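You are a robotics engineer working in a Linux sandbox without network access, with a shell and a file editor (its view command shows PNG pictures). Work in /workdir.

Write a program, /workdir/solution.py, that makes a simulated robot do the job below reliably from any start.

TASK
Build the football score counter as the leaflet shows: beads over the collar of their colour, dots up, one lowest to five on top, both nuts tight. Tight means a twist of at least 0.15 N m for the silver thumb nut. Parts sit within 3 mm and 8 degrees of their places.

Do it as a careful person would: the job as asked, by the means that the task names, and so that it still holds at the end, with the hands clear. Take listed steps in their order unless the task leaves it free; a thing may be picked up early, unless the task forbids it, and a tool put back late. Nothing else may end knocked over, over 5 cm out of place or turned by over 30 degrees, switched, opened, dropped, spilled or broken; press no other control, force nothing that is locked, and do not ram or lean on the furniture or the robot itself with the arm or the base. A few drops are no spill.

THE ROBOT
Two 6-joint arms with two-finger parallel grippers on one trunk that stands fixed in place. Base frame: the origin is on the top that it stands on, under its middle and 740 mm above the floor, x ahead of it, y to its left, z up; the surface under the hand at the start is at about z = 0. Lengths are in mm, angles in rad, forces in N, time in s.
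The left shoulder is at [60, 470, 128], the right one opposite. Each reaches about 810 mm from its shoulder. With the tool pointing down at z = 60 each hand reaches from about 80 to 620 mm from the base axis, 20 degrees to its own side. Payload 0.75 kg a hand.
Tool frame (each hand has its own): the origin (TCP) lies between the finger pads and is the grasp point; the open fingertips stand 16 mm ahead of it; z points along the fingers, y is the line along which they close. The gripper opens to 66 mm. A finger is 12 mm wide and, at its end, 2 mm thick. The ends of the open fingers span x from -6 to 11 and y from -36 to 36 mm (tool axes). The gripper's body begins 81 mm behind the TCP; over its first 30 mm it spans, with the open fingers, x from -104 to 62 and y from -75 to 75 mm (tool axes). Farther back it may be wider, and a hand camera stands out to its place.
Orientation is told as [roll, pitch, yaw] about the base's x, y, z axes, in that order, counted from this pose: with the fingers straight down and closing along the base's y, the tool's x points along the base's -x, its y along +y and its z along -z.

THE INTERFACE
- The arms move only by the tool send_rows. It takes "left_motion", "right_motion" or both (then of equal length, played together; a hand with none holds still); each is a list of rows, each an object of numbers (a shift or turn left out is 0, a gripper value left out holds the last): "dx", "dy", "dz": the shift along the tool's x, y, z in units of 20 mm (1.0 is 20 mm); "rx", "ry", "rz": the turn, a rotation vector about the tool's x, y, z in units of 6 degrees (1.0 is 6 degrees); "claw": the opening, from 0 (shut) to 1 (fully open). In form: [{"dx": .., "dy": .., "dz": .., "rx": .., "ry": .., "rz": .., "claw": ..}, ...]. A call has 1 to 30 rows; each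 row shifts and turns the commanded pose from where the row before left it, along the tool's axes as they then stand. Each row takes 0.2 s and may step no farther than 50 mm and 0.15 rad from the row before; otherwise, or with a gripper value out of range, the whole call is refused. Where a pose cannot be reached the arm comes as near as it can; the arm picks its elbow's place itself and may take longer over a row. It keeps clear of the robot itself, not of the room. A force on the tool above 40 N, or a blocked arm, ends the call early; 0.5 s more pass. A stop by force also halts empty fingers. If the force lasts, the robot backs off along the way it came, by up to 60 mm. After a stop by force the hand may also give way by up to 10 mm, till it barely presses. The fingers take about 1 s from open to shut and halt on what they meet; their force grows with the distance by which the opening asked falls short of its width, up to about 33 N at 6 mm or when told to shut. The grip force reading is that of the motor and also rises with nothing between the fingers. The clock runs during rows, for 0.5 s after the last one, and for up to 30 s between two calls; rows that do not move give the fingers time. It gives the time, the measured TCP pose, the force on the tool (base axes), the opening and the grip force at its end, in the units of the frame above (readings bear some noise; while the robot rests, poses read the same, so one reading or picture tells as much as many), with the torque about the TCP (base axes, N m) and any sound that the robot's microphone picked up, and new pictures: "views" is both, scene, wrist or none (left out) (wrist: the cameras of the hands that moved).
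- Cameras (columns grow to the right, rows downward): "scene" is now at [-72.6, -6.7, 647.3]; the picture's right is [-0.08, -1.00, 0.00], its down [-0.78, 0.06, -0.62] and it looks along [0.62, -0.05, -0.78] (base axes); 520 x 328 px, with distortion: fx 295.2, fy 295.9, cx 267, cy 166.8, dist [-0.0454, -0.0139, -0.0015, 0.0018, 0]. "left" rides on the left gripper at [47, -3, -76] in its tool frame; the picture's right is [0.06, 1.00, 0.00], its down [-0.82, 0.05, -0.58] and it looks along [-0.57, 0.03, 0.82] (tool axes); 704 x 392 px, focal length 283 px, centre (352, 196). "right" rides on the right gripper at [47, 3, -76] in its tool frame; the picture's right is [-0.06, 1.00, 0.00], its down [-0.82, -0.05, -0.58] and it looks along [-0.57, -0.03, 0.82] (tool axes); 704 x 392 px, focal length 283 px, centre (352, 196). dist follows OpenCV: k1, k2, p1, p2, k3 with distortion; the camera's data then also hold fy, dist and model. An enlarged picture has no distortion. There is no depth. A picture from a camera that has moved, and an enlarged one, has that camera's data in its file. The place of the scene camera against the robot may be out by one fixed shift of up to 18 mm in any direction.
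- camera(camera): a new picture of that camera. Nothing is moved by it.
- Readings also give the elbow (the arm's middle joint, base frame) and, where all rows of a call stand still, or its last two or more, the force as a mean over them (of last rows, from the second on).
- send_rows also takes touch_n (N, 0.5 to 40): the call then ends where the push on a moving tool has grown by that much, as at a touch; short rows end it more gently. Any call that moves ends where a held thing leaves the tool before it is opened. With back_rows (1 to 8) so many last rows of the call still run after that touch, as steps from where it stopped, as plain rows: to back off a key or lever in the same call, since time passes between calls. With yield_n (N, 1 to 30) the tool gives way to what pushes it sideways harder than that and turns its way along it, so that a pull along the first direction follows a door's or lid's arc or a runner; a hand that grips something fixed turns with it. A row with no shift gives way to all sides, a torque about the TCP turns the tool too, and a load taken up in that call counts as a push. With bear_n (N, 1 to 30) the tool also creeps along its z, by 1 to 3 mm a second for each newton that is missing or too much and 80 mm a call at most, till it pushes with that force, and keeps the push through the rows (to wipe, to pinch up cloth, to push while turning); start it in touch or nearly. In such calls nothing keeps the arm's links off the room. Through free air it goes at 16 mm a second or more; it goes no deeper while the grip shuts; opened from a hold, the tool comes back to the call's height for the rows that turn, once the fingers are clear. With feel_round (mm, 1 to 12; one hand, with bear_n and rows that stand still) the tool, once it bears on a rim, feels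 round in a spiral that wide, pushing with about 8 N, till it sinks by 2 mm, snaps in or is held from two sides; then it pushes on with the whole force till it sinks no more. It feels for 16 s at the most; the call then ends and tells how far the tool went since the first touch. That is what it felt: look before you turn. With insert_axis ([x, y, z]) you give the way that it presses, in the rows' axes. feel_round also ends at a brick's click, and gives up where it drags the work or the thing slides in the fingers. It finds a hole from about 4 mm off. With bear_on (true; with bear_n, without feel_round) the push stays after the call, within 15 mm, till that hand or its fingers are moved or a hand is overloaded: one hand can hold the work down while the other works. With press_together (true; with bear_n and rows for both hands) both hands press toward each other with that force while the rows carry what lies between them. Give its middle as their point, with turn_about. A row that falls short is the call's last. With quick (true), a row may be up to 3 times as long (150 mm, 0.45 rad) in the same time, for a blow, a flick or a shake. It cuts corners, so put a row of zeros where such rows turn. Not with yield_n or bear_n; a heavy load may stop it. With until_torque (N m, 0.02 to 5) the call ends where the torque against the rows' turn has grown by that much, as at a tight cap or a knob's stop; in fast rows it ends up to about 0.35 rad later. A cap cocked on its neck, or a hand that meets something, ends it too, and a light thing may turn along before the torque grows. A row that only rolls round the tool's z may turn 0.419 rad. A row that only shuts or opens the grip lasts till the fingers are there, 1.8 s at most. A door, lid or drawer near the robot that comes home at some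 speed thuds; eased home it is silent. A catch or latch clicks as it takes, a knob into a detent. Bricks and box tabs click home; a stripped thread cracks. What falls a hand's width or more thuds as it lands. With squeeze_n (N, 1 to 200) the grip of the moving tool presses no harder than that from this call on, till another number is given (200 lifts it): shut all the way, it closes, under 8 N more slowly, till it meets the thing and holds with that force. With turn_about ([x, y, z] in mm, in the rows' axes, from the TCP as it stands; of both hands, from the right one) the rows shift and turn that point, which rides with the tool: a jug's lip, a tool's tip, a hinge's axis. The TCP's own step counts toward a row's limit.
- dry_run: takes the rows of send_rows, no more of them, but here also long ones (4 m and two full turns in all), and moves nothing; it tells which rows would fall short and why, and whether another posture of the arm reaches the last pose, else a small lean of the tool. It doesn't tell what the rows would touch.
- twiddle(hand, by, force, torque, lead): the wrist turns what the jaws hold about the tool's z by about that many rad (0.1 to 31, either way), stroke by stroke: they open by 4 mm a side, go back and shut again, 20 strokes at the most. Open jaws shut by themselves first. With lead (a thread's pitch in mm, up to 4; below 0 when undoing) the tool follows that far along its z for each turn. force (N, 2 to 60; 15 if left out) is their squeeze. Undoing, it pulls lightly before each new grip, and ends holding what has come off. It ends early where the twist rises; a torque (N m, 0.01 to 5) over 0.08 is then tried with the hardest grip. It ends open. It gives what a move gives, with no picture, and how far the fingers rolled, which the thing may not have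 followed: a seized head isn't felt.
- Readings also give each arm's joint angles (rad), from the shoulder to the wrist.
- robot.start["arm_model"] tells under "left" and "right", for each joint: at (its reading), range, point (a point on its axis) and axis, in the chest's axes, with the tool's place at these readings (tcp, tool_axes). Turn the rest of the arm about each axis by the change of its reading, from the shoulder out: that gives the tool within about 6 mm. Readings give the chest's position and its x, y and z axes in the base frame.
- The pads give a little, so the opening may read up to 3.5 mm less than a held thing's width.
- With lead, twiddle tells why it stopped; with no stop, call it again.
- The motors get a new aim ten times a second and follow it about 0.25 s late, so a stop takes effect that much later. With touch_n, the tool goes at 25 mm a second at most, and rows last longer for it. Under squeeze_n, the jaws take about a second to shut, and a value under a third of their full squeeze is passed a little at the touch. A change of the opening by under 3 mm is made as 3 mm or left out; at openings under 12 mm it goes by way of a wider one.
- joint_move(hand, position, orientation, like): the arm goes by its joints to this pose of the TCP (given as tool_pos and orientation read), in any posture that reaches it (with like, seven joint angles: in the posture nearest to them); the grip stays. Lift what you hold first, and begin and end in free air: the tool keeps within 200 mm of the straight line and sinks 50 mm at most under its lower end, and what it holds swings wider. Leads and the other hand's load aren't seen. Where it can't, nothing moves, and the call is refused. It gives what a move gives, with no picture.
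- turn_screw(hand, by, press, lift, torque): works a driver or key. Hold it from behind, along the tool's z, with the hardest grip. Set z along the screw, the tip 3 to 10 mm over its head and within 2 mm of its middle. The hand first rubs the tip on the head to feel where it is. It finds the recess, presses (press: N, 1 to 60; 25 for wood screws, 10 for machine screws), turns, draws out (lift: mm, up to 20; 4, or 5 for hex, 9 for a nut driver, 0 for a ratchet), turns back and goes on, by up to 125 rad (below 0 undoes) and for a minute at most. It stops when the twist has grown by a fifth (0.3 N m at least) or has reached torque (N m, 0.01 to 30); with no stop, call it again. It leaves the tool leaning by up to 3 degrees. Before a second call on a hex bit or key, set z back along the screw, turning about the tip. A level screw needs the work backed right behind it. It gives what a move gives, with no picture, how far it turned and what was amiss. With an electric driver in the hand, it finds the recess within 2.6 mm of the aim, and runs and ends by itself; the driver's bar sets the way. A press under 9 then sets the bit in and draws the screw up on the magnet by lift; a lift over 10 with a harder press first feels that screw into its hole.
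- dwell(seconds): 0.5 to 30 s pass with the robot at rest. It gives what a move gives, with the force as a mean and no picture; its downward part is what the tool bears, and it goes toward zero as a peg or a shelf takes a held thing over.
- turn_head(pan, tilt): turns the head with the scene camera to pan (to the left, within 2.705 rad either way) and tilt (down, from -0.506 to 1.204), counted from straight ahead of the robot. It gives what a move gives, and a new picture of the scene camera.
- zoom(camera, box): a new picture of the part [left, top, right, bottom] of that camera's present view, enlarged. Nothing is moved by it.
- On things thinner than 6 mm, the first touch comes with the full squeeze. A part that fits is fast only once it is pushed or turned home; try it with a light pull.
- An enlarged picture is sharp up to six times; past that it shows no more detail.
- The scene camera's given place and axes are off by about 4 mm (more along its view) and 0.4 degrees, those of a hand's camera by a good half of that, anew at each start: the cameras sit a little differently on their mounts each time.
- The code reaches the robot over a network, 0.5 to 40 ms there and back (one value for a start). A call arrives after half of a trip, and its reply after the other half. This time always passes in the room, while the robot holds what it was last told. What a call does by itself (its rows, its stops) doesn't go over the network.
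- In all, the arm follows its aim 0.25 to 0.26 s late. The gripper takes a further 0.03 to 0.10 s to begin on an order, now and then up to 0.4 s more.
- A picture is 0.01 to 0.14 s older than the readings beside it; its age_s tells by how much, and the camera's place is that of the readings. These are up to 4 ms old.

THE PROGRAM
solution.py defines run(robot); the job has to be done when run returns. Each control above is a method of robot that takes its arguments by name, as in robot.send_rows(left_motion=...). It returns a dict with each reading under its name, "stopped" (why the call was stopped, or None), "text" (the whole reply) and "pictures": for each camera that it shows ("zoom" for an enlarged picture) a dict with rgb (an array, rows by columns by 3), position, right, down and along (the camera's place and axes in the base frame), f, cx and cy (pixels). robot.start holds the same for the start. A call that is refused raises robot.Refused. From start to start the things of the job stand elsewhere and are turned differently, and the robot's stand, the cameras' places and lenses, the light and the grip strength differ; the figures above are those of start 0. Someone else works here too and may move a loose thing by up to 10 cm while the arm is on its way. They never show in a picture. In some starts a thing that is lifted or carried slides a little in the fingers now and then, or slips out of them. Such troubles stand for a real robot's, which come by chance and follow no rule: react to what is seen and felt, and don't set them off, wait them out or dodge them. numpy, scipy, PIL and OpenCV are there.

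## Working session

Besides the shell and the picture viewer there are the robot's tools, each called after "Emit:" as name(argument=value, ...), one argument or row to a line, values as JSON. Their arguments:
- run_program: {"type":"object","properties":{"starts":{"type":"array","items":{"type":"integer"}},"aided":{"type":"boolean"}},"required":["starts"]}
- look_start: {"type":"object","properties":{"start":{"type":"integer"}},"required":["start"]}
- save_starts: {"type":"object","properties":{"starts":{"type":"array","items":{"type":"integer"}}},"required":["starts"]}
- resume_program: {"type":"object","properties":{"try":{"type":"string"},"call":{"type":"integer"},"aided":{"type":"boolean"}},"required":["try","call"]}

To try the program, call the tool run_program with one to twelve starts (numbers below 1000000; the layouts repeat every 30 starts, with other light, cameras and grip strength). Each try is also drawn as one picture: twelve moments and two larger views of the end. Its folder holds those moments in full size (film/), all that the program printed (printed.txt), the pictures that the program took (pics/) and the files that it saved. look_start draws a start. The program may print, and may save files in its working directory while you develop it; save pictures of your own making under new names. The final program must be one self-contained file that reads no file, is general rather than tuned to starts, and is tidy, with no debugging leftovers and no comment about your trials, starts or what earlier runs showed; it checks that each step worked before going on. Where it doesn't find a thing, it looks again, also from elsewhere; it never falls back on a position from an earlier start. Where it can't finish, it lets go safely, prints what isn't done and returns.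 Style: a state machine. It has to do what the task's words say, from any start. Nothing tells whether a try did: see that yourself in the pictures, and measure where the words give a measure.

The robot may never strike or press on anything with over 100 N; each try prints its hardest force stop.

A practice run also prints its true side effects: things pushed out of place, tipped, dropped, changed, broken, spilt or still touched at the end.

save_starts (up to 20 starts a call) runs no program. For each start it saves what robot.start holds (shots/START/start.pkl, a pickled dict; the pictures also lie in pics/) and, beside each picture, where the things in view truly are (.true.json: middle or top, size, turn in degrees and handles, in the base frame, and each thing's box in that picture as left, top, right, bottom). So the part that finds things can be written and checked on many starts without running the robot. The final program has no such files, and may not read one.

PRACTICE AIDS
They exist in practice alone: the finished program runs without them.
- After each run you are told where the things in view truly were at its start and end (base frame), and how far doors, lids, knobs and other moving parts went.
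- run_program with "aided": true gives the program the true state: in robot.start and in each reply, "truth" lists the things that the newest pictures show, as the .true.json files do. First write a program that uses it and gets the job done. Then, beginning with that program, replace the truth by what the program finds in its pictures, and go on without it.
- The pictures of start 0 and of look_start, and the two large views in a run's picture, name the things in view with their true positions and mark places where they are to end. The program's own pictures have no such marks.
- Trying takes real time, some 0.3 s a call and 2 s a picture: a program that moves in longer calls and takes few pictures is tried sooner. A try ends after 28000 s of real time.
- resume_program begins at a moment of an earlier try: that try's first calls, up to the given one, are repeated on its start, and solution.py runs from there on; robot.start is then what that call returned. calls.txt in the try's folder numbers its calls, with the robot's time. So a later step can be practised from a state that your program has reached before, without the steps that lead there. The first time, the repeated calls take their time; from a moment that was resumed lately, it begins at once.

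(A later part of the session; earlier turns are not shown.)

```bash
cd /workdir && cat src/j_skills.py
```

```text
# ---------------------------------------------------------------- looks and moves that the job is made of

SEATED_BAR, SEATED_NUT = BAR_TOP - BAR_HALF[2] + 0.6, BAR_TOP + NUT_HEIGHT / 2 + 0.6
TIGHT = 0.32    # the twist that is read, of which the wrist's friction takes a little


def park(room, arm):
    """Takes an arm aside, out of the scene camera's view of the table."""
    goal = arm.linkage.posture(pose(TOOL_DOWN, [280, 430 * np.sign(arm.linkage.shoulder[1]), 250]))
    if np.abs(goal - arm.posture).max() > 0.08:
        travel(arm, goal, room.blocks(arm))


def rise(room, arm, height=ROD_TOP + 30):
    """Lifts the hand straight up, as far toward this height as it is free to go."""
    tools = moved(np.tile(arm.tool, (12, 1, 1)), np.linspace(0, height - arm.tool[2, 3], 12)[:, None] * UP)
    postures = arm.linkage.posture(tools)
    free = clearance(arm, postures, room.things(arm), pitch=16)
    count = np.logical_and.accumulate(arm.linkage.allows(postures, 0.05) & (free >= min(free[0] - 1, 15))).sum()
    if count and tools[count - 1, 2, 3] > arm.tool[2, 3] + 20:
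        arm.glide(tools[count - 1], 130)


def search(room, view, look, wanted, passed, heaps):
    """The wanted part as a view and enlarged pictures show it, else a bead whose dots do not show, else None."""
    guesses = view.guesses(wanted.kind, room.open_to(view, wanted.kind, heaps))
    if wanted.kind == "nut":
        sides = [np.sign(arm.linkage.shoulder[1]) for arm in able_arms(room, "nut")]
        guesses[:2] = sorted(guesses[:2], key=lambda guess: np.sign(guess[1, 3]) not in sides)
    else:
        on_edge = [] if wanted.round else [guess @ pose(spin(0, np.pi / 2)) for guess in guesses]
        guesses += on_edge + [seat(room, wanted, wanted.kind, SHOULDER + 8)]
    likely = []
    for guess in guesses:
        part, on_table = Part(wanted.kind, guess), guess[2, 3] < SHOULDER
        picture = look(guess[:3, 3], 60 if part.round else 150)
        picture.hidden |= picture.behind(room.uprights() * bool(on_table), 1)
        quality = part.locate(picture, guess, 16, {"nut": np.pi, "bar": 0.6}.get(part.kind, 1.6))
        log("  seen", part.kind, part.dots, part.centre, "tilt", part.tilt / RAD, "q", quality)  # DEV
        if quality > 0.5 and part.dots in (0, wanted.dots):
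            if on_table:
                room.rest(part, picture.eye)
            if sum(norm((part.centre - place)[:2]) < 15 for place in passed) > 1:
                continue
            if part.dots or (quality > 0.6 and not wanted.dots):
                return part
            likely.append((quality, part))
    return max(likely, key=lambda found: found[0], default=(0, None))[1]


def straightened(part):
    """Sets a round part upright where it seems to lean so little that it must lie flat."""
    if part.round and part.tilt < 9 * RAD:
        part.pose = pose(swing(part.pose[:3, 2], UP) @ part.pose[:3, :3], part.centre)


def look_closely(arm, part, reach):
    """Finds a part near the hand anew. Tells whether it is there."""
    guess, dots = part.pose, part.dots
    picture = arm.look(part.centre, 45 + 2 * reach) if part.round else arm.look()
    quality = part.locate(picture, guess, reach, 0.45)
    log("  close", part, "by", part.centre - guess[:3, 3], "tilt", part.tilt / RAD, "turned", angle(part.pose[:3, 2], guess[:3, 2]) / RAD, "q", quality)  # DEV
    if quality < GOOD_FIT:
        part.pose, part.dots = guess, dots
    return quality >= GOOD_FIT


def regauge(arm):
    """Measures how the part sits in the fingers."""
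    part, before = arm.part, arm.hold
    part.pose = arm.tool @ before
    if not (arm.holds(part) and (look_closely(arm, part, 7) or look_closely(arm, part, 18))):
        raise Trouble(f"{part} is not in the fingers as it should be")
    arm.hold = inv(arm.tool) @ part.pose
    if part.kind == "nut" and angle(arm.hold[:3, 2], before[:3, 2]) < 3.5 * RAD:
        arm.hold[:3, :3] = before[:3, :3]
    log("  hold", arm.hold[:3, 3], "axis", arm.hold[:3, 2] / RAD, "open", arm.opening, "force", arm.read("grasp_force"))  # DEV


def sight_foot(room, picture, colours, least):
    """Corrects the foot's place by a picture of the hand's camera, so that the ends of these rods come out right.
    Tells whether at least such a share of their edges was found."""
    fit = fit_foot(picture, room.foot_shape, room.foot, [4, 4, 1, 0.004, 0.004, 0.04])
    tip = np.mean([RODS[colour] for colour in colours], 0) + ROD_TOP * UP
    log("  foot by", apply(fit.pose, tip) - apply(room.foot, tip), gap(room.foot, fit.pose)[5] / RAD, np.array([fit.found(g) for g in ("tip", "rod", "box", "collar")]).T.ravel())  # DEV
    if fit.found("tip")[0] < least or fit.quality() < 0.4:
        return False
    level = standing(0, 0, yaw_of(fit.pose))
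    room.foot = shifted(level, (apply(fit.pose, tip) - apply(level, tip)) * [1, 1, 0])
    return True


def next_bead_shows(room, picture, foot, colour):
    """Whether a rod carries one bead more than is known; None where that bead would not stand out."""
    seen = copy.copy(room)
    seen.foot = foot
    bead = post(seen.rod(colour), BEAD_RADIUS - 1.5, seen.pile(colour), seen.pile(colour) + BEAD_HEIGHT - 1)
    nearest = min(RODS, key=lambda c: norm(seen.rod(c) - picture.eye))
    blocks = [block for block in seen.uprights() if nearest != colour or block.half[0] == ROD_RADIUS
              or norm((block.pose[:3, 3] - seen.rod(colour))[:2]) < 1]
    shown = colour_mask(picture, colour)[picture.behind([bead]) & ~picture.behind(blocks, 1.0)]
    log("  rim", colour, room.stacks[colour] + 1, len(shown), shown.mean() if len(shown) else None)  # DEV
    return bool(shown.mean() > 0.25) if len(shown) > 15 else None


def seat_error(head, part, where):
    """How far above its seat `where` the scene camera sees a part; infinite if it is not on the rods."""
    picture = head.look(where[:3, 3], 60 if part.round else 150)
    quality = part.locate(picture, where, 9, 0.3)
    (_, height), *_ = np.linalg.lstsq(np.c_[part.centre - picture.eye, -UP], where[:3, 3] - picture.eye, rcond=None)
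    aside = norm(np.cross(unit(part.centre - picture.eye), where[:3, 3] + height * UP - picture.eye))
    log("  seat", part, "height", height, "aside", aside, "tilt", part.tilt / RAD, "q", quality)  # DEV
    return height if quality > 0.42 and aside < 4 and part.tilt < (12 if part.round else 4) * RAD else np.inf


def underside(arm):
    return (arm.tool @ arm.hold)[2, 3] - arm.part.half[2]


def grip_nut(room, arm, colour, nut, angle_wanted, squeeze):
    """Lets go of a nut that is on its rod, rolls to this angle of the wrist, and takes it anew."""
    arm.synced = False
    arm.let_go(42)
    arm.roll(angle_wanted - arm.posture[5], 0.4)
    arm.way_out = moved(arm.tool, 25 * UP)
    found = look_closely(arm, nut, 6) or look_closely(arm, nut, 14)
    if not found or norm((nut.centre - room.rod(colour))[:2]) > 12:
        raise Trouble("the nut is not on its rod")
    room.foot = shifted(room.foot, (nut.centre - room.rod(colour)) * [1, 1, 0])
    nut.pose = pose(None, nut.centre)
    goal = nearest_turn(round_about(nut.pose, plain_hold(nut), 360), arm.tool)
    miss = gap(arm.tool, goal)
    if norm(miss[:2]) > 1.3 or abs(miss[2]) > 2.5 or norm(miss[3:]) > 1.5 * RAD:
        arm.settle(goal, DEPTH * UP, 1.0, 2.0, 3)
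        arm.synced = False
    arm.grip(0, squeeze)
    log("  nut z", nut.centre[2], "miss", miss[:3], gap(arm.tool, goal)[:3], "open", arm.opening, "J6", arm.posture[5])  # DEV
    if not arm.holds(nut):
        raise Trouble("the fingers have missed the nut")


def nearest_turn(tools, to):
    return tools[np.argmax((tools[:, :3, :3] * to[:3, :3]).sum((1, 2)))]


def twist_home(arm, press):
    """Bears down on a nut, which keeps the foot from turning along, and turns it bit by bit. Tells the twist."""
    arm.send(arm.linkage.posture([moved(arm.aim, -share * press * UP) for share in (0.25, 0.5, 0.75, 1)]))
    twists = [0.0, 0.0]
    for _ in range(22):
        arm.roll(0.04, 0.02)
        twists.append(float(arm.read("torque")[2]))
        if min(twists[-2:]) > TIGHT - 0.03 or twists[-1] > TIGHT + 0.08:
            break
    log("  twists", np.array(twists[2:]), "F", arm.read("wrist_force"))  # DEV
    return float(np.convolve(twists, [0.5, 0.5]).max())
```

```bash
cd /workdir && cat src/f_foot.py src/e_room.py src/g_parts.py
```

```text
# ---------------------------------------------------------------- finding the foot, calibrating on it


def colour_mask(picture, colour):
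    _, a, b = np.moveaxis(picture.lab, -1, 0)
    return (a > 20) & (a > 0.9 * b) if colour == "red" else b < -12


def blobs(mask, least):
    """Centres and areas of the patches of a mask that have at least so many pixels."""
    count, _, stats, centres = cv2.connectedComponentsWithStats(mask.astype(np.uint8))
    return [(centres[k], stats[k, 4]) for k in range(1, count) if stats[k, 4] >= least]


def standing(x, y, yaw):
    return pose(spin(2, yaw), [x, y, 0])


def yaw_of(where):
    return float(np.arctan2(where[1, 0], where[0, 0]))


def fit_foot(picture, whole, guess, leeway):
    """Fits the base of the foot's shape, seeks the rods' ends from there, and fits the whole."""
    pixel = picture.f / 283
    base = fit_shape(picture, functools.partial(whole, tips=False), guess, leeway, [8 * pixel, 4 * pixel, 3])
    doubt = np.linalg.inv(base.information / 16 + np.diag(np.asarray(leeway, float) ** -2))
    ends = whole(apply(inv(base.pose), picture.eye))
    high = (ends.points[:, 2] > 100) & picture.shows(picture.project(apply(base.pose, ends.points)))
    if high.sum() < 10:
        return base
    ends.points, ends.tangents, ends.group = ends.points[high], ends.tangents[high], ends.group[high]
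    poses, off, pitch = spread_poses(base.pose, doubt, picture, ends.points, 1.5 * pixel)
    best = poses[np.argmax(score_poses(picture, ends, poses, max(1, round(pitch / 2))) - 0.005 * off ** 2)]
    return fit_shape(picture, whole, guess, leeway, [3 * pixel, 2 * pixel, 3], best)


def aim_at_collars(picture, guess):
    """The guess of the foot, swung round the camera onto the likeliest pair of red and blue patches."""
    red, blue = (picture.project(apply(guess, rod + UP * COLLAR_TOP)) for rod in RODS.values())
    least = 0.04 * norm(red - blue) ** 2
    pairs = itertools.product(*[[centre for centre, _ in blobs(colour_mask(picture, c), least)] for c in RODS])
    pair = min(pairs, key=lambda p: norm(p[0] - red) + norm(p[1] - blue) + 3 * norm(p[0] - p[1] - red + blue),
               default=(red, blue))
    turn = swing(picture.ray((red + blue) / 2), picture.ray((pair[0] + pair[1]) / 2))
    return pose(turn @ guess[:3, :3], picture.eye + turn @ (guess[:3, 3] - picture.eye))


class Sighting:
    """The foot as one picture of a hand's camera showed it."""

    def __init__(self, arm, picture, fit):
        self.arm, self.read_tool = arm, picture.read_tool
        self.seen = inv(picture.pose) @ fit.pose
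        lever = np.eye(6)
        lever[:3, 3:] = np.cross(np.eye(3), fit.pose[:3, 3] - picture.eye).T
        noise = np.linalg.inv(fit.information) + lever @ np.diag(np.repeat([0.25, 0.07 * RAD], 3) ** 2) @ lever.T
        self.weight = np.linalg.inv(np.linalg.cholesky(noise))

    def miss(self, faults, foot):
        tool = self.arm.linkage.tool(self.arm.true_posture(self.read_tool, faults))
        return self.weight @ gap(tool @ self.arm.mount(faults) @ self.seen, foot)


def solve_faults(arms, sightings, foot):
    """Finds the arms' faults and the foot's pose from the sightings. Tells how far each one is off."""
    place = np.r_[foot[:2, 3], yaw_of(foot)]

    def unpack(values):
        faults = FAULTS_MEAN + FAULTS_SPREAD * values[3:].reshape(len(arms), -1)
        return dict(zip(arms, faults)), standing(*(place + values[:3] * [15, 15, 0.03]))

    def misses(values):
        faults, where = unpack(values)
        each = np.array([s.miss(faults[s.arm], where) for s in sightings])
        return each / (1 + (each ** 2).mean(1, keepdims=True) / 9) ** 0.25

    first = np.r_[0, 0, 0, np.concatenate([(arm.faults - FAULTS_MEAN) / FAULTS_SPREAD for arm in arms])]
    result = least_squares(lambda values: np.r_[misses(values).ravel(), values], first, max_nfev=12, ftol=1e-4)
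    faults, where = unpack(result.x)
    for arm in arms:
        arm.faults = faults[arm]
    return where, np.sqrt((misses(result.x) ** 2).mean(1))


def view_postures(arm, target, blocks, distance):
    """Free postures that show a point between the fingers, from many sides."""
    outward = np.arctan2(*(target - arm.linkage.shoulder)[1::-1])
    in_tool = swing(unit(arm.lens[:3, :3] @ [0, -0.27, 1]), UP)
    tools = []
    for lean, aside, roll in itertools.product((10, 25, 40, 60), (-40, -20, 0, 20, 40), range(-120, 121, 30)):
        sight = spin(2, outward) @ spin(0, aside * RAD) @ spin(1, -lean * RAD) @ TOOL_DOWN
        turn = sight @ spin(2, roll * RAD) @ in_tool
        tools.append(pose(turn, target - distance * sight[:, 2] - turn @ arm.lens[:3, 3]))
    postures = arm.linkage.posture(tools)
    postures = postures[arm.linkage.allows(postures, 0.05) & (postures[:, 2] < 2.3) & (np.abs(postures[:, 5]) < 2)]
    return postures[clearance(arm, postures, blocks, FULL_OPENING, 16) >= FAR]


def varied(postures, count):
    """So many of the postures, as unlike as can be, in an order that is quick to go through."""
    scaled = postures * [1, 1.5, 1.5, 1.5, 1.5, 0.8]
    picks = list(np.argsort(postures[:, 5])[:1])
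    while len(picks) < min(count, len(postures)):
        picks.append(np.argmax(np.linalg.norm(scaled[:, None] - scaled[picks], axis=2).min(1)))
    order = min(itertools.permutations(picks), key=lambda p: np.abs(np.diff(postures[list(p)], axis=0)).max(1).sum())
    return postures[list(order)]


# ---------------------------------------------------------------- obstacles and routes

# The hand behind its fingers, as boxes in the tool's frame: rail, its two ends, camera, motor, wrist.
HAND_BOXES = np.array([[(-30, -76, -110), (28, 76, -81)], [(-30, -76, -81), (28, -16, -64)],
                       [(-30, 16, -81), (28, 76, -64)], [(25, -15, -100), (64, 15, -68)],
                       [(-128, -26, -155), (-25, 26, -98)], [(-35, -40, -230), (35, 40, -110)]], float)
LINK_RADIUS = 45.0
FAR = 30.0    # clearances are not told beyond this


class Block:
    """A box, or a cylinder along its own z, that the hands keep clear of."""

    def __init__(self, where, half, barrel=False):
        self.pose, self.half, self.barrel = where, np.asarray(half, float), barrel
        self.extent = np.abs(where[:3, :3]) @ self.half

    def distance(self, points):
        local = np.abs(self.pose[:3, :3].T @ (points - self.pose[:3, 3]).T)
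        if self.barrel:
            return outside(np.stack([np.hypot(local[0], local[1]), local[2]]) - self.half[1:, None])
        return outside(local - self.half[:, None])

    def corners(self):
        level = around(24) if self.barrel else np.array([(1, 1, 0), (1, -1, 0), (-1, -1, 0), (-1, 1, 0)])
        return apply(self.pose, np.concatenate([level + UP, level - UP]) * self.half)


def outside(beyond):
    """Signed distances from a solid, given for each of its bounds how far the points lie beyond it."""
    return np.linalg.norm(beyond.clip(0), axis=0) + beyond.max(0).clip(max=0)


def box_between(frame, low, high):
    return Block(frame @ pose(None, np.add(low, high) / 2), np.subtract(high, low) / 2)


def post(place, radius, low, high):
    return Block(pose(None, [place[0], place[1], (low + high) / 2]), [radius, radius, (high - low) / 2], True)


def box_points(low, high, pitch):
    """Points on the faces of a box."""
    grid = np.array(list(itertools.product(*[np.linspace(a, b, int((b - a) / pitch) + 2) for a, b in zip(low, high)])))
    return grid[np.any(np.isclose(grid, low) | np.isclose(grid, high), 1)]


@functools.lru_cache(64)
def hand_points(opening, pitch):
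    finger = finger_points(opening, pitch * 0.7)
    return np.concatenate([finger, finger * [1, -1, 1]] + [box_points(*box, pitch) for box in HAND_BOXES])


def arm_blocks(arm):
    upper, fore, tool = arm.linkage.links(arm.posture)
    links = [Block(frame @ pose(None, [0, 0, length / 2]), [LINK_RADIUS, LINK_RADIUS, length / 2 + 30], True)
             for frame, length in ((upper, arm.linkage.upper), (fore, arm.linkage.fore))]
    fingers = [box_between(tool, (-w, -arm.opening / 2 - t, z - 26), (w, arm.opening / 2 + t, z))
               for w, t, z in ((13, 9, 16), (21, 16, -10), (28, 23, -36))]
    return links + fingers + [box_between(tool, *box) for box in HAND_BOXES]


def clearance(arm, postures, blocks, opening=None, pitch=9, floor=0.0, laden=True):
    """For each posture, how near the hand, what it holds and the forearm come to the blocks or the table."""
    _, fore, tool = arm.linkage.links(np.reshape(postures, (-1, 6)))
    local = hand_points(round(arm.opening if opening is None else opening), pitch)
    if arm.part and laden:
        local = np.concatenate([local, apply(arm.hold, arm.part.points())])
    hand = tool[:, :3].astype(np.float32) @ np.c_[local, np.ones(len(local))].T.astype(np.float32)
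    along = fore[:, :3, 2:3] * np.linspace(0, arm.linkage.fore, 11) + fore[:, :3, 3:]
    nearest = np.minimum(hand[:, 2].min(1) - floor, FAR).astype(float)
    for points, radius in ((hand, 0.0), (along, LINK_RADIUS)):
        low, high = points.min(2), points.max(2)
        for block in blocks:
            first, last = np.float32(block.pose[:3, 3] + np.outer((-1, 1), block.extent + FAR + radius))
            rows = np.flatnonzero(np.all((last > low) & (first < high), 1))
            some = points[rows]
            row, point = np.nonzero(np.all((some > first[:, None]) & (some < last[:, None]), 1))
            if len(row):
                np.minimum.at(nearest, rows[row], block.distance(some[row, :, point]) - radius)
    return nearest


def stride(arm, a, b):
    """Roughly the way (mm) that the tool goes between two postures, and the angle that it turns by."""
    tools = arm.linkage.tool(np.linspace(a, b, 7))
    turns = Rotation.from_matrix(np.swapaxes(tools[:-1, :3, :3], 1, 2) @ tools[1:, :3, :3]).magnitude()
    return 6 * np.linalg.norm(np.diff(tools[:, :3, 3], axis=0), axis=1).max(), 6 * turns.max()


def find_route(arm, goal, blocks, margin, opening=None):
    """Postures between which the arm can go straight by its joints, from its own to `goal`."""
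    ends = np.array([arm.posture, goal])
    end_tools = arm.linkage.tool(ends)
    end_room = clearance(arm, ends, blocks, opening, 16)

    def free(a, b):
        way, turn = stride(arm, a, b)
        postures = np.linspace(a, b, int((way + 130 * turn) / 14) + 2)
        off = np.linalg.norm(arm.linkage.tool(postures)[:, None, :3, 3] - end_tools[:, :3, 3], axis=2)
        needed = np.minimum(margin, (end_room - 2 - 0.15 * np.abs(end_room) + 0.15 * off).min(1))
        return all(np.all(clearance(arm, postures[k::4], blocks, opening, 16) >= needed[k::4])
                   for k in (2, 0, 1, 3) if k < len(postures))

    def length(a, b):
        return np.linalg.norm((a - b) * [450, 400, 300, 200, 200, 120], axis=-1)

    if free(*ends):
        return [goal]
    dice = np.random.default_rng(0)
    for scatter in (15, 50, 110):
        stops = []
        for end, other, tool in zip(ends, ends[::-1], end_tools):
            inward = unit((arm.linkage.shoulder - tool[:3, 3]) * [1, 1, 0])
            shifts = [UP * rise + inward * back + dice.normal(0, scatter, 3) * [1, 1, 0.3]
                      for rise in (30, 70, 120, 170, 220) for back in (0, 0, 40, 90, 160)]
            tried = arm.linkage.posture([shifted(tool, shift) for shift in shifts])
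            tried[:, 2] = tried[:, 2].clip(arm.linkage.limits[0, 2] + 0.05)
            tried[:, 3:] += dice.uniform(0, scatter / 110, (len(tried), 1)) * (other - tried)[:, 3:]
            tried = tried[arm.linkage.allows(tried) & (clearance(arm, tried, blocks, opening, 16) >= margin)]
            stops.append([end] + [q for q in tried if free(end, q)])
        pairs = sorted(itertools.product(*stops), key=lambda p: length(ends[0], p[0]) + length(*p) + length(p[1], goal))
        for a, b in pairs[1:120]:
            if free(a, b):
                return [q for q in (a, b) if min(length(q, ends)) > 0] + [goal]
    raise Blocked(f"the {arm.name} arm finds no free way")


def plan_path(arm, goal, blocks, margin=20.0, opening=None):
    """The postures, one a row, that take the arm to `goal` along a free route."""
    path = [arm.posture]
    for stop in find_route(arm, goal, blocks, margin, opening):
        way, turn = stride(arm, path[-1], stop)
        rows = int(max(way / 36, turn / 0.115, np.abs(stop - path[-1]).max() / 0.16) + 3)
        path += list(path[-1] + eased(rows)[:, None] * (stop - path[-1]))
    return path[1:]


def travel(arm, goal, blocks, margin=20.0, opening=None, then=()):
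    """Takes the arm to a posture, if the robot accepts the way there and on to the postures `then`."""
    arm.sync()
    path = plan_path(arm, goal, blocks, margin, opening)
    if not arm.accepts(path + list(then)):
        raise Blocked(f"the {arm.name} arm would meet the robot's body")
    stopped = arm.follow(path, claw=opening)
    if stopped:
        raise Trouble(f"the {arm.name} arm was stopped on its way: {stopped}")

# ---------------------------------------------------------------- finding the loose parts

LEEWAY = [8, 8, 8, 0.3, 0.3, 0.3]
FLIP = pose(spin(0, np.pi))
GOOD_FIT = 0.33


def directions(count):
    """Unit vectors spread evenly over the sphere, the first one straight up."""
    z = np.linspace(1, -1, count)
    a = np.arange(count) * np.pi * (3 - 5 ** 0.5)
    return np.stack([np.sqrt(1 - z * z) * np.cos(a), np.sqrt(1 - z * z) * np.sin(a), z], 1)


def turns_near(turn, cone, count=160):
    """The orientation `turn`, leant every way by up to `cone`."""
    return [turn @ swing(UP, axis) for axis in directions(count) if axis[2] >= np.cos(cone) - 1e-9]


def seek(picture, shape, centre, turns, reach, pitch, keep):
    """The few poses whose edges match the picture best, among these orientations and shifts across the view."""
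    sight = centre - picture.eye
    steps = np.arange(-(reach // pitch), reach // pitch + 1) * pitch
    shifts = np.array([(u, v, 0) for u in steps for v in steps if np.hypot(u, v) <= reach]) @ swing(UP, sight).T
    blur = max(1, round(0.6 * pitch * picture.f / norm(sight)))
    poses, found = np.tile(np.eye(4), (len(shifts), 1, 1)), []
    poses[:, :3, 3] = centre + shifts
    for turn in turns:
        poses[:, :3, :3] = turn
        scores = score_poses(picture, shape(-sight @ turn), poses, blur)
        found.append((scores.max(), poses[scores.argmax()].copy()))
    return [where for _, where in sorted(found, key=lambda f: -f[0])[:keep]]


def read_dots(picture, where):
    """For one to five dots: how well the bead's face agrees, and the turn at which the first dot lies.
    Also tells whether the whole face is in sight."""
    out = around(120)
    ring = np.array([radius * out + BEAD_HEIGHT / 2 * UP for radius in DOT_RING + np.array([-1.2, 0, 1.2])])
    pixels = picture.project(apply(where, ring))
    light, a, b = np.moveaxis(picture.sample(pixels), -1, 0)
    shown = picture.shows(pixels).all(0)
    white = ndimage.white_tophat((light - np.hypot(a, b)).mean(0), 17, mode="wrap")
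    white = np.clip(white / max(0.8 * white.max(), 20), 0, 1)
    angles = np.arctan2(out[:, 1], out[:, 0])
    agreement, turns = [], []
    for dots in range(1, 6):
        apart = np.abs((angles - angles[:, None] + np.pi / dots) % (2 * np.pi / dots) - np.pi / dots)
        pattern = np.clip((0.25 - apart) / 0.15 + 0.5, 0, 1) * shown
        match = 2 * pattern @ white / ((pattern ** 2).sum(1) + (white ** 2) @ shown + 1e-6)
        agreement.append(match.max())
        turns.append(angles[match.argmax()])
    return np.array(agreement), np.array(turns), shown.all()


class Part:
    """A loose part. Its kind is "red" or "blue" (a bead), "nut" or "bar"."""

    def __init__(self, kind, where, dots=0):
        self.kind, self.pose, self.dots = kind, where, dots
        self.round = kind != "bar"
        self.half = {"bar": BAR_HALF, "nut": np.array([NUT_RADIUS, NUT_RADIUS, NUT_HEIGHT / 2])}.get(
            kind, np.array([BEAD_RADIUS, BEAD_RADIUS, BEAD_HEIGHT / 2]))
        self.on_edge = kind == "bar" and where is not None and abs(where[2, 1]) > 0.7
        self.width = 2 * self.half[2 if self.on_edge else 1]    # between the fingers

    def __str__(self):
        return {"bar": "the end bar", "nut": "a thumb nut"}.get(self.kind, f"the {self.kind} bead {self.dots}")

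    @property
    def centre(self):
        return self.pose[:3, 3]

    @property
    def tilt(self):
        return angle(self.pose[:3, 2], UP)

    def block(self):
        return Block(self.pose, self.half, self.round)

    def points(self):
        """Points on its surface, in its own frame."""
        if not self.round:
            return box_points(-self.half, self.half, 8)
        rings = [(NUT_RADIUS, self.half[2]), (NUT_RADIUS, NUT_NECK), (BOSS_RADIUS, -self.half[2])]
        rings = rings if self.kind == "nut" else [(BEAD_RADIUS - 0.5, z * self.half[2]) for z in (-1, 1)]
        return np.concatenate([radius * around(16) + level * UP for radius, level in rings])

    def shape(self, eye):
        if self.kind in RODS:
            return bead_shape(eye, self.kind)
        return nut_shape(eye) if self.round else bar_shape(eye)

    def locate(self, picture, guess, reach, cone):
        """Seeks the part within `reach` mm and a turn by `cone` of a guessed pose. Tells how well it fits."""
        scale = picture.f / norm(guess[:3, 3] - picture.eye)
        turns = turns_near(guess[:3, :3], cone)
        if not self.round:
            yaws = np.arange(-min(cone, 0.35), min(cone, 0.35) + 1e-6, 5 * RAD)
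            turns = [turn @ spin(2, yaw) for yaw in yaws for turn in turns_near(guess[:3, :3], cone, 60)]
        near, pitch = max(3.0, 0.5 * scale), max(1.0 if self.round else 2.0, reach / 16)
        keep = 20 if cone > 2 else 6
        fit = max((fit_shape(picture, self.shape, start, LEEWAY, [max(2 * pitch * scale, 4), max(scale, 3), near])
                   for start in seek(picture, self.shape, guess[:3, 3], turns, reach, pitch, keep)), key=Fit.quality)
        if self.kind in RODS:
            fit = self.read(picture, fit.pose, near)
        elif self.round and scale > 4:
            fit = max((fit_shape(picture, functools.partial(nut_shape, ribs=True), fit.pose @ pose(spin(2, a * RAD)),
                                 LEEWAY, [1.5 * near, 3, 3]) for a in np.arange(0, 15, 3.75)), key=Fit.quality)
        elif not self.round:
            fit = fit_shape(picture, self.shape, fit.pose, LEEWAY, [3])
        self.pose = fit.pose
        return fit.quality()

    def read(self, picture, where, near):
        """Fits a bead with its dots. Learns its number from them, or from a bare face which side they are on."""
        side = unit(picture.eye - where[:3, 3]) @ where[:3, 2]
        facing = where if side > 0 else where @ FLIP
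        agreement, angles, whole = read_dots(picture, facing)
        best = int(agreement.argmax())
        if self.dots and agreement[self.dots - 1] > agreement[best] - 0.1:
            best = self.dots - 1
        if agreement[best] >= 0.7 and abs(side) > 0.25:
            fit = fit_shape(picture, functools.partial(bead_shape, colour=self.kind, dots=best + 1),
                            facing @ pose(spin(2, angles[best])), LEEWAY, [2 * near, near, 3])
            if min(fit.found("dots")[0], fit.found("hole")[0]) > 0.45:    # not a glint or a printed figure
                agreement, _, whole = read_dots(picture, fit.pose)
                if agreement[best] > max(0.85, np.delete(agreement, best).max() + 0.1) and (whole or not self.dots):
                    self.dots = best + 1
                return fit
        elif whole and abs(side) > 0.6 and agreement.max() < 0.4:
            where, self.dots = facing @ FLIP, self.dots * (side < 0)
        return fit_shape(picture, self.shape, where, LEEWAY, [near, 3])
```

```bash
cd /workdir && cat src/b_edges.py src/c_shapes.py
```

```text
# ---------------------------------------------------------------- pictures and edge fitting

# The change of Lab colour that an edge shows from inside to outside; zeros stand for any change.
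ANY, RED, BLUE, LIGHTER, DARKER = range(5)
EDGE_COLOUR = np.array([[0, 0, 0], [0, -1.6, 0], [0, -0.4, 1.5], [1, 0, 0], [-1, 0, 0]], np.float32)
CHROMA_WEIGHT = np.array([1, 1.7, 1.7], np.float32)


def shot_pose(shot):
    axes = np.stack([shot["right"], shot["down"], shot["along"]], 1)
    return pose(Rotation.from_matrix(axes).as_matrix(), shot["position"])


class Picture:
    """A pinhole picture; `pose` is the camera's place (right, down, along) in the base frame."""

    def __init__(self, shot):
        rgb = np.ascontiguousarray(shot["rgb"])
        self.f, self.centre = float(shot["f"]), np.array([shot["cx"], shot["cy"]], float) - 0.5
        if shot.get("dist") is not None:
            lens = np.array([[self.f, 0, self.centre[0]], [0, shot["fy"], self.centre[1]], [0, 0, 1]])
            plain = lens.copy()
            plain[1, 1] = self.f
            rgb = cv2.undistort(rgb, lens, np.asarray(shot["dist"], float), None, plain)
        self.rgb = rgb
        self.lab = cv2.cvtColor(rgb.astype(np.float32) / 255, cv2.COLOR_RGB2Lab)
        self.size = np.array(rgb.shape[1::-1])
        self.pose = shot_pose(shot)
        self.hidden = np.zeros(rgb.shape[:2], bool)
        self._grain = {}

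    def pixels(self, points):
        """Pixels of points given in the camera's frame."""
        return self.f * points[..., :2] / np.maximum(points[..., 2:], 1.0) + self.centre

    @property
    def eye(self):
        return self.pose[:3, 3]

    def project(self, points):
        return self.pixels(apply(inv(self.pose), points))

    def ray(self, pixel):
        flat = (np.asarray(pixel, float) - self.centre) / self.f
        return unit(np.concatenate([flat, np.ones(flat.shape[:-1] + (1,))], -1)) @ self.pose[:3, :3].T

    def at_height(self, pixel, z):
        ray = self.ray(pixel)
        return self.eye + ray * (z - self.eye[2]) / np.minimum(ray[..., 2:], -1e-3)

    def shows(self, pixels, margin=2):
        inside = np.all((pixels >= margin) & (pixels <= self.size - 1 - margin), -1)
        index = np.clip(np.rint(pixels), 0, self.size - 1).astype(int)
        return inside & ~self.hidden[index[..., 1], index[..., 0]]

    def hull(self, points, grow=0.0):
        """The mask of the hull of these points (base frame), grown by so many mm."""
        mask = np.zeros(self.hidden.shape, np.uint8)
        seen = apply(inv(self.pose), points)
        seen = seen[seen[:, 2] > 5]
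        if len(seen) > 2:
            corners = cv2.convexHull(np.rint(np.clip(self.pixels(seen), -2e4, 2e4)).astype(np.int32))
            cv2.fillConvexPoly(mask, corners, 1)
            cv2.polylines(mask, [corners], True, 1, int(np.clip(2 * grow * self.f / seen[:, 2].max(), 1, 200)))
        return mask > 0

    def behind(self, blocks, grow=0.0):
        """The mask of what these blocks cover."""
        hulls = [self.hull(block.corners(), grow) for block in blocks]
        return functools.reduce(np.logical_or, hulls, np.zeros_like(self.hidden))

    def grain(self, blur):
        """Two channels that hold strength and doubled direction of the edges, smoothed by `blur`."""
        if "sharp" not in self._grain:
            smooth = cv2.GaussianBlur(self.lab * CHROMA_WEIGHT, (0, 0), 1.0)
            dx, dy = (cv2.Sobel(smooth, cv2.CV_32F, k, 1 - k, scale=0.125) for k in (1, 0))
            xx, yy, xy = (dx * dx).sum(2), (dy * dy).sum(2), (dx * dy).sum(2)
            self._grain["sharp"] = np.dstack([xx - yy, 2 * xy]) / (xx + yy + 2.0 ** 2)[..., None]
        if blur not in self._grain:
            free = self._grain["sharp"] * ~self.hidden[..., None]
            self._grain[blur] = cv2.GaussianBlur(free, (0, 0), blur) * np.float32(np.hypot(1, blur / 1.6))
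        return self._grain[blur]

    def sample(self, pixels, image=None):
        """Colours at a 2-d array of pixels."""
        return cv2.remap(self.lab if image is None else image, pixels.astype(np.float32), None,
                         cv2.INTER_LINEAR, borderMode=cv2.BORDER_REPLICATE)


class Edges:
    """Points on the edges of a shape, with tangents, outward directions, kinds and group names."""

    def __init__(self):
        self.parts = []

    def add(self, points, tangents, outward, kind, group, keep=None):
        rows = np.concatenate(np.broadcast_arrays(points, tangents, outward), 1)
        rows = rows if keep is None else rows[keep]
        self.parts.append((rows, kind, group))

    def circle(self, centre, radius, count, kind, group, keep=None):
        """A level circle; keep(outward, points) picks the part that is in sight."""
        out = around(count)
        points = np.asarray(centre) + radius * out
        self.add(points, np.cross(UP, out), out, kind, group, None if keep is None else keep(out, points))

    def line(self, a, b, outward, count, kind, group):
        share = (np.arange(count)[:, None] + 0.5) / count
        self.add(a + (b - a) * share, unit(b - a), outward, kind, group)

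    def flanks(self, eye, centre, radius, low, high, count, kind, group):
        """The two outlines of an upright cylinder."""
        to_eye = (eye - centre) * [1, 1, 0]
        cos = radius / max(norm(to_eye), 1e-6)
        if cos < 0.8:
            for side in (-1, 1):
                out = cos * unit(to_eye) + side * np.sqrt(1 - cos * cos) * np.cross(UP, unit(to_eye))
                foot = np.asarray(centre) * [1, 1, 0] + radius * out
                self.line(foot + low * UP, foot + high * UP, out, count, kind, group)

    def outline(self, eye, corners, count, kind, group):
        """The outline of the convex body that has these corners."""
        seen = (corners - eye) @ swing(UP, -eye)
        flat = seen[:, :2] / seen[:, 2:]
        loop = cv2.convexHull(flat.astype(np.float32), returnPoints=False).ravel()
        loop = np.r_[loop, loop[0]]
        way = np.r_[0, np.cumsum(np.linalg.norm(np.diff(flat[loop], axis=0), axis=1))]
        before, points, after = (np.stack([np.interp((np.arange(count) + lag) / count % 1, way / way[-1], values)
                                           for values in corners[loop].T], 1) for lag in (0.2, 0.5, 0.8))
        self.add(points, unit(after - before), unit(points - corners.mean(0)), kind, group)

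    def done(self, keep=None):
        rows = np.concatenate([p[0] for p in self.parts])
        self.kind = np.concatenate([np.full(len(p[0]), p[1]) for p in self.parts])
        self.group = np.concatenate([np.full(len(p[0]), p[2]) for p in self.parts])
        if keep is not None:
            mask = keep(rows[:, :3], self.group)
            rows, self.kind, self.group = rows[mask], self.kind[mask], self.group[mask]
        self.points, self.tangents, self.outward = rows[:, :3], rows[:, 3:6], rows[:, 6:]
        return self


def behind_cylinder(eye, points, centre, radius, low, high):
    """Which points an upright cylinder hides from the eye."""
    way = eye - points
    rise = np.where(np.abs(way[:, 2]) < 1e-6, 1e-6, way[:, 2])
    first, last = np.sort(np.stack([low - points[:, 2], high - points[:, 2]]) / rise, 0).clip(0, 1)
    offset = (np.asarray(centre) - points)[:, :2]
    nearest = np.clip((offset * way[:, :2]).sum(1) / ((way[:, :2] ** 2).sum(1) + 1e-9), first, last)
    return (last > first) & (np.linalg.norm(way[:, :2] * nearest[:, None] - offset, axis=1) < radius)


def edge_normals(picture, seen, edges):
    """Pixels and outward normals of edges whose shape stands at `seen` in the camera's frame."""
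    points = apply(seen, edges.points)
    pixels = picture.pixels(points)
    along = unit(picture.pixels(points + 0.1 * edges.tangents @ seen[:3, :3].T) - pixels)
    normals = np.stack([along[:, 1], -along[:, 0]], 1)
    out = picture.pixels(points + 0.1 * edges.outward @ seen[:3, :3].T) - pixels
    return pixels, normals * np.where((normals * out).sum(1) < 0, -1, 1)[:, None]


def edge_profiles(picture, pixels, normals, kinds, reach):
    """The strength of the wanted colour change along each normal, and the offsets in pixels."""
    step = 0.5 if reach <= 6 else 1.0
    offsets = np.arange(-np.ceil(reach) - 4, np.ceil(reach) + 4.01, step)
    line = pixels[:, None] + offsets[None, :, None] * normals[:, None]
    aside = normals[:, None, ::-1] * [1, -1]
    colours = sum(picture.sample(line + shift * aside) for shift in (-1.5, -0.5, 0.5, 1.5)) / 4
    change = ndimage.gaussian_filter1d(colours, 1.0 / step, axis=1, order=1) / step
    strength = np.where((kinds == ANY)[:, None], np.linalg.norm(change * CHROMA_WEIGHT, axis=2),
                        np.einsum("nsc,nc->ns", change, EDGE_COLOUR[kinds]))
    keep = np.abs(offsets) <= reach + 1
    return (strength * picture.shows(line))[:, keep].clip(0), offsets[keep]


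def edge_candidates(strength, offsets, most=4):
    """Offsets and weights (0 to 1) of the strongest peaks of each profile."""
    left, mid, right = strength[:, :-2], strength[:, 1:-1], strength[:, 2:]
    height = np.where((mid > left) & (mid >= right) & (left > 0) & (right > 0), mid, 0)
    best = np.argsort(-height, axis=1)[:, :most]
    left, mid, right, height = (np.take_along_axis(a, best, 1) for a in (left, mid, right, height))
    fine = 0.5 * (left - right) / np.minimum(left - 2 * mid + right, -1e-6)
    where = offsets[1:-1][best] + fine.clip(-0.5, 0.5) * (offsets[1] - offsets[0])
    power = np.maximum(height - 0.7, 0) ** 2
    return where, power / (power + 2.0 ** 2) * (0.5 + 0.5 * height / (height[:, :1] + 1e-6))


def score_poses(picture, edges, poses, blur):
    """How well each of these poses (base frame) lays the edges onto edges of the picture."""
    seen = (inv(picture.pose) @ np.asarray(poses)).astype(np.float32)
    turn = seen[:, :3, :3].transpose(0, 2, 1)
    points = edges.points.astype(np.float32) @ turn + seen[:, None, :3, 3]
    pixels = picture.pixels(points)
    tangents = edges.tangents.astype(np.float32) @ turn
    u, v = np.moveaxis(tangents[..., :2] * points[..., 2:] - points[..., :2] * tangents[..., 2:], -1, 0)
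    grain = picture.sample(pixels, picture.grain(blur))
    match = (grain[..., 0] * (v * v - u * u) - grain[..., 1] * 2 * u * v) / (u * u + v * v + 1e-9)
    match = np.where(edges.group == "calm", -np.hypot(grain[..., 0], grain[..., 1]), match)
    return (match * picture.shows(pixels)).sum(1) / max((edges.group != "calm").sum(), 1)


def spread_poses(centre, covariance, picture, points, pitch, sigmas=3.0, most=3000):
    """A grid of poses round `centre`, so fine that the points' pixels move by about `pitch`."""
    root = np.linalg.cholesky(covariance)
    base = picture.project(apply(centre, points))
    moves = np.stack([(picture.project(apply(nudged(centre, 0.01 * step), points)) - base).ravel() * 100
                      for step in root.T], 1) / np.sqrt(len(points))
    _, sizes, ways = np.linalg.svd(moves, full_matrices=False)
    while True:
        counts = np.floor(sigmas * sizes / pitch + 0.5).astype(int)
        if np.prod(2 * counts + 1.0) <= 2 * most:
            break
        pitch *= 1.15
    grid = np.array(list(itertools.product(*[np.arange(-n, n + 1) * pitch / max(s, 1e-9)
                                             for n, s in zip(counts, sizes)])))
    grid = grid[np.linalg.norm(grid, axis=1) <= sigmas]
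    steps = grid @ ways @ root.T
    poses = np.tile(np.eye(4), (len(steps), 1, 1))
    poses[:, :3, :3] = Rotation.from_rotvec(steps[:, 3:]).as_matrix() @ centre[:3, :3]
    poses[:, :3, 3] = centre[:3, 3] + steps[:, :3]
    return poses, np.linalg.norm(grid, axis=1), pitch


class Fit:
    """A shape's pose as fitted to a picture, with the share of each edge group that was found."""

    def __init__(self, where, information, edges, support):
        self.pose, self.information = where, information
        self.edges, self.support = edges, support

    def found(self, *groups):
        """(mean support, number of points in sight) of these groups, or of all."""
        mask = np.isfinite(self.support)
        if groups:
            mask &= np.isin(self.edges.group, groups)
        return (float(self.support[mask].mean()) if mask.any() else 0.0), int(mask.sum())

    def quality(self):
        """The mean support, lessened where few points are in sight."""
        support, count = self.found()
        return support * count / (count + 10)


def fit_shape(picture, shape, guess, leeway, reaches, begin=None):
    """Refines the pose `guess` (base frame) of shape(eye) -> Edges in a picture.

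    leeway is the spread of the guess: six sigmas (mm, rad) or a covariance.
    reaches lists how far edges are sought in each round, in pixels."""
    leeway = np.asarray(leeway, float)
    prior = np.diag(leeway ** -2) if leeway.ndim == 1 else np.linalg.inv(leeway)
    to_camera, where = inv(picture.pose), guess if begin is None else begin
    for reach in reaches:
        edges = shape(apply(inv(where), picture.eye))
        pixels, normals = edge_normals(picture, to_camera @ where, edges)
        use = picture.shows(pixels, 3) & ~np.isin(edges.group, ("streaks", "calm"))
        support = np.full(len(use), np.nan)
        if use.sum() < 8:
            return Fit(where, prior, edges, support)
        pixels, normals, points = pixels[use], normals[use], edges.points[use]
        offsets, weights = edge_candidates(*edge_profiles(picture, pixels, normals, edges.kind[use], reach))
        for width in np.geomspace(0.6 * reach, max(0.2 * reach, 0.6), 5):
            arms = points @ where[:3, :3].T
            seen = apply(to_camera, arms + where[:3, 3])
            misses = offsets - ((picture.pixels(seen) - pixels) * normals).sum(1, keepdims=True)
            shares = weights * np.exp(-0.5 * (misses / width) ** 2)
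            trust = shares.sum(1) / (shares.sum(1) + 0.15)
            miss = (shares * misses).sum(1) / (shares.sum(1) + 1e-9)
            depth = np.maximum(seen[:, 2:], 1.0)
            slope = picture.f / depth * np.c_[normals, -(normals * seen[:, :2] / depth).sum(1)]
            slope = slope @ to_camera[:3, :3]
            jacobian = np.c_[slope, np.cross(arms, slope)]
            weighted = jacobian.T * trust / (2.0 * width) ** 2
            information = weighted @ jacobian + prior
            where = nudged(where, np.linalg.solve(information, weighted @ miss + prior @ gap(where, guess)))
        support[use] = (weights * np.exp(-0.5 * (misses / 1.2) ** 2)).max(1)
    return Fit(where, information, edges, support)

# ---------------------------------------------------------------- the shapes of the parts

# The foot's frame lies on the table under its middle; x points from the red rod to the blue one.
FOOT_HALF, FOOT_HEIGHT = np.array([60.0, 41.0]), 19.7
COLLAR_RADIUS, COLLAR_TOP, PILE_BASE = 22.17, 23.5, 25.0
RODS = {"red": np.array([-32.0, 0, 0]), "blue": np.array([32.0, 0, 0])}
ROD_RADIUS, SHOULDER, THREAD_RADIUS, ROD_TOP = 4.96, 164.4, 3.0, 187.0
BEAD_RADIUS, BEAD_HEIGHT = 16.0, 18.0
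BAR_HALF = np.array([60.0, 18.0, 7.0])
BAR_TOP = SHOULDER + 2 * BAR_HALF[2]
NUT_RADIUS, NUT_HEIGHT = 14.3, 19.0


def footprint(pitch):
    """Points about `pitch` apart on the table under the foot: all of them, and those on its outline."""
    grid = np.array(list(itertools.product(*[np.linspace(-h, h, int(2 * h / pitch) + 2) for h in FOOT_HALF], [0])))
    return grid, grid[np.any(np.isclose(np.abs(grid[:, :2]), FOOT_HALF), 1)]


def foot_shape(eye, stacks, barred, nuts, tips):
    """Edges of the foot with the beads, the bar and the nuts that it carries; without `tips`, of its base alone."""
    edges = Edges()
    for axis, side in itertools.product((0, 1), (-1, 1)):
        out, along = side * np.eye(3)[axis], np.eye(3)[1 - axis] * (FOOT_HALF[1 - axis] - 4)
        beyond = eye @ out - FOOT_HALF[axis]
        if beyond < 0 or beyond > 0.5 * eye[2]:
            middle = out * FOOT_HALF[axis] + UP * (FOOT_HEIGHT - 0.2 if beyond < 0 else 2.35)
            edges.line(middle - along, middle + along, out, int(FOOT_HALF[1 - axis] / 2), ANY, "box")
    piles = {colour: PILE_BASE + count * BEAD_HEIGHT for colour, count in stacks.items()}
    for colour, rod in RODS.items():
        edges.circle(rod + UP * COLLAR_TOP, COLLAR_RADIUS, 48, RED if colour == "red" else BLUE, "collar")
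        if tips:
            edges.flanks(eye, rod, ROD_RADIUS, max(60, piles[colour] + 4), SHOULDER - 2, 24, ANY, "rod")
        if tips and colour not in nuts:
            bare = BAR_TOP if barred else SHOULDER
            edges.flanks(eye, rod, THREAD_RADIUS, bare + 1.5, ROD_TOP - 2, 8 if barred else 12, ANY, "tip")
            edges.circle(rod + UP * SHOULDER, ROD_RADIUS, 24, ANY, "shoulder")
            edges.circle(rod + UP * (ROD_TOP - 1.29), 2.9, 20, ANY, "tip", lambda out, _: out @ (eye - rod) < 0)
            edges.circle(rod + UP * ROD_TOP, 1.98, 16, ANY, "tip")

    def in_sight(points, groups):
        seen = np.ones(len(points), bool)
        for colour, rod in RODS.items():
            own = np.linalg.norm((points - rod)[:, :2], axis=1) < 5.5
            seen &= own | ~behind_cylinder(eye, points, rod, ROD_RADIUS + 1, 0, ROD_TOP)
            seen &= (groups != "shoulder") | ~behind_cylinder(eye, points, rod, 3.3, SHOULDER, ROD_TOP)
            if stacks[colour]:
                seen &= ~behind_cylinder(eye, points, rod, BEAD_RADIUS + 1.5, COLLAR_TOP, piles[colour])
            if colour in nuts:
                seen &= ~behind_cylinder(eye, points, rod, NUT_RADIUS + 1, BAR_TOP, BAR_TOP + NUT_HEIGHT)
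        for level in SHOULDER + BAR_HALF[2] * np.arange(3) if barred else ():
            crossing = points + (eye - points) * (level - points[:, 2:]) / (eye[2] - points[:, 2:])
            seen &= (points[:, 2] > level) | np.any(np.abs(crossing[:, :2]) > BAR_HALF[:2] + 2, 1)
        return seen

    return edges.done(in_sight)


# The frames of the loose parts lie in their middles, with z toward the dots or the nut's head.
BEAD_CORNERS = np.concatenate([radius * around(64) + side * level * UP for side in (-1, 1)
                               for radius, level in ((BEAD_RADIUS, 7.0), (15.52, 7.8), (14.6, 9.0))])
BORE_RADIUS, DOT_RING, DOT_RADIUS = 5.63, 10.53, 2.73
NUT_CORE, NUT_RIB, NUT_NECK, BOSS_RADIUS = 13.63, 0.7, -2.76, 7.33
NUT_HALO = np.concatenate([radius * around(24) + level * UP for radius, level in ((17, 12), (17, -5), (9.5, -12))])


def bead_shape(eye, colour, dots=0):
    edges, side = Edges(), unit(eye)[2]
    edges.outline(eye, BEAD_CORNERS, 72, RED if colour == "red" else BLUE, "outline")
    if abs(side) > 0.25:
        edges.circle(np.sign(side) * 8.35 * UP, BORE_RADIUS, 32, ANY, "hole", lambda out, _: out @ unit(eye) < 0.55)
    for k in range(dots if side > 0.25 else 0):
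        edges.circle(DOT_RING * heading(2 * np.pi * k / dots) + 9.23 * UP, DOT_RADIUS, 14, DARKER, "dots")
    return edges.done()


def nut_shape(eye, ribs=False):
    """Edges of a nut: with `ribs` exact, else smooth and with the streaks that the ribs mirror."""
    edges, side = Edges(), unit(eye)[2]
    top, neck, bottom, boss, core = NUT_HEIGHT / 2, NUT_NECK, -NUT_HEIGHT / 2, BOSS_RADIUS, NUT_CORE
    marks = [(0, 1, 0), (0.25, 0.5, -0.6), (0.5, 0, 0), (0.75, 0.5, 0.6)] if ribs else [(0, 0.3, 0), (0.5, 0.3, 0)]

    def broadside(out, points, all_round):
        near = ((eye - points) * out).sum(1) > 0
        return (near | all_round) & (np.abs(np.cross(UP, out) @ unit(eye)) < 0.93)

    for level, way in ((top, 1), (neck, -1)):
        facing = way * (eye[2] - level) > 0
        for phase, height, slope in marks:
            out = around(24) @ spin(2, (phase - 0.5) * np.pi / 12).T
            points = (core + height * NUT_RIB) * out + (level - way * (0.55 if height else 0.15)) * UP
            edges.add(points, unit(np.cross(UP, out) + slope * out), out, ANY, "rim" if facing else "wall",
                      broadside(out, points, facing and abs(side) > 0.25))
    if abs(side) < 0.95:
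        edges.flanks(eye, 0 * UP, core + 0.8 * NUT_RIB, neck + 0.5, top - 0.5, int(7 - 5 * side ** 2), ANY, "wall")
        edges.flanks(eye, 0 * UP, boss, bottom + 0.5, neck - 0.5, 4, ANY, "boss")
    edges.circle(bottom * UP, boss - 0.2, 32, ANY, "boss", functools.partial(broadside, all_round=side < -0.25))
    if abs(side) > 0.2:
        edges.circle((top - 0.4 if side > 0 else bottom + 1) * UP, 3.37, 32, LIGHTER, "hole")
    if not ribs:
        out = around(24)
        for level in (neck + 3.5, top - 3.5):
            edges.add(core * out + level * UP, UP, out, ANY, "streaks", out @ unit(eye) > 0.45)
        if abs(side) > 0.4:
            edges.add(10.5 * out + (top if side > 0 else neck) * UP, out, np.cross(UP, out), ANY, "streaks")
        edges.outline(eye, NUT_HALO, 30, ANY, "calm")

    def in_sight(points, groups):
        covered = np.where(groups == "boss", behind_cylinder(eye, points, 0 * UP, NUT_RADIUS, neck, top),
                           behind_cylinder(eye, points, 0 * UP, boss, bottom, neck))
        return np.isin(groups, ("hole", "calm")) | ~covered

    return edges.done(in_sight)


def bar_shape(eye):
    edges, half = Edges(), BAR_HALF - 0.22
    for axis, a, b in itertools.product(range(3), (-1, 1), (-1, 1)):
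        along, first, second = np.roll(np.eye(3), -axis, 0) * [[1], [a], [b]]
        middle = (first + second) * half
        facing = [(eye - middle) @ normal > 0 for normal in (first, second)]
        if any(facing):
            edges.line(middle - along * (half - 1.5), middle + along * (half - 1.5), second if facing[0] else first,
                       int(half[axis] / 3) + 1, ANY, "crease" if all(facing) else "outline")
    for rod in RODS.values() if abs(unit(eye)[2]) > 0.3 else ():
        edges.circle(rod + np.sign(eye[2]) * 6.5 * UP, 3.7, 16, LIGHTER, "hole")
    return edges.done()
```

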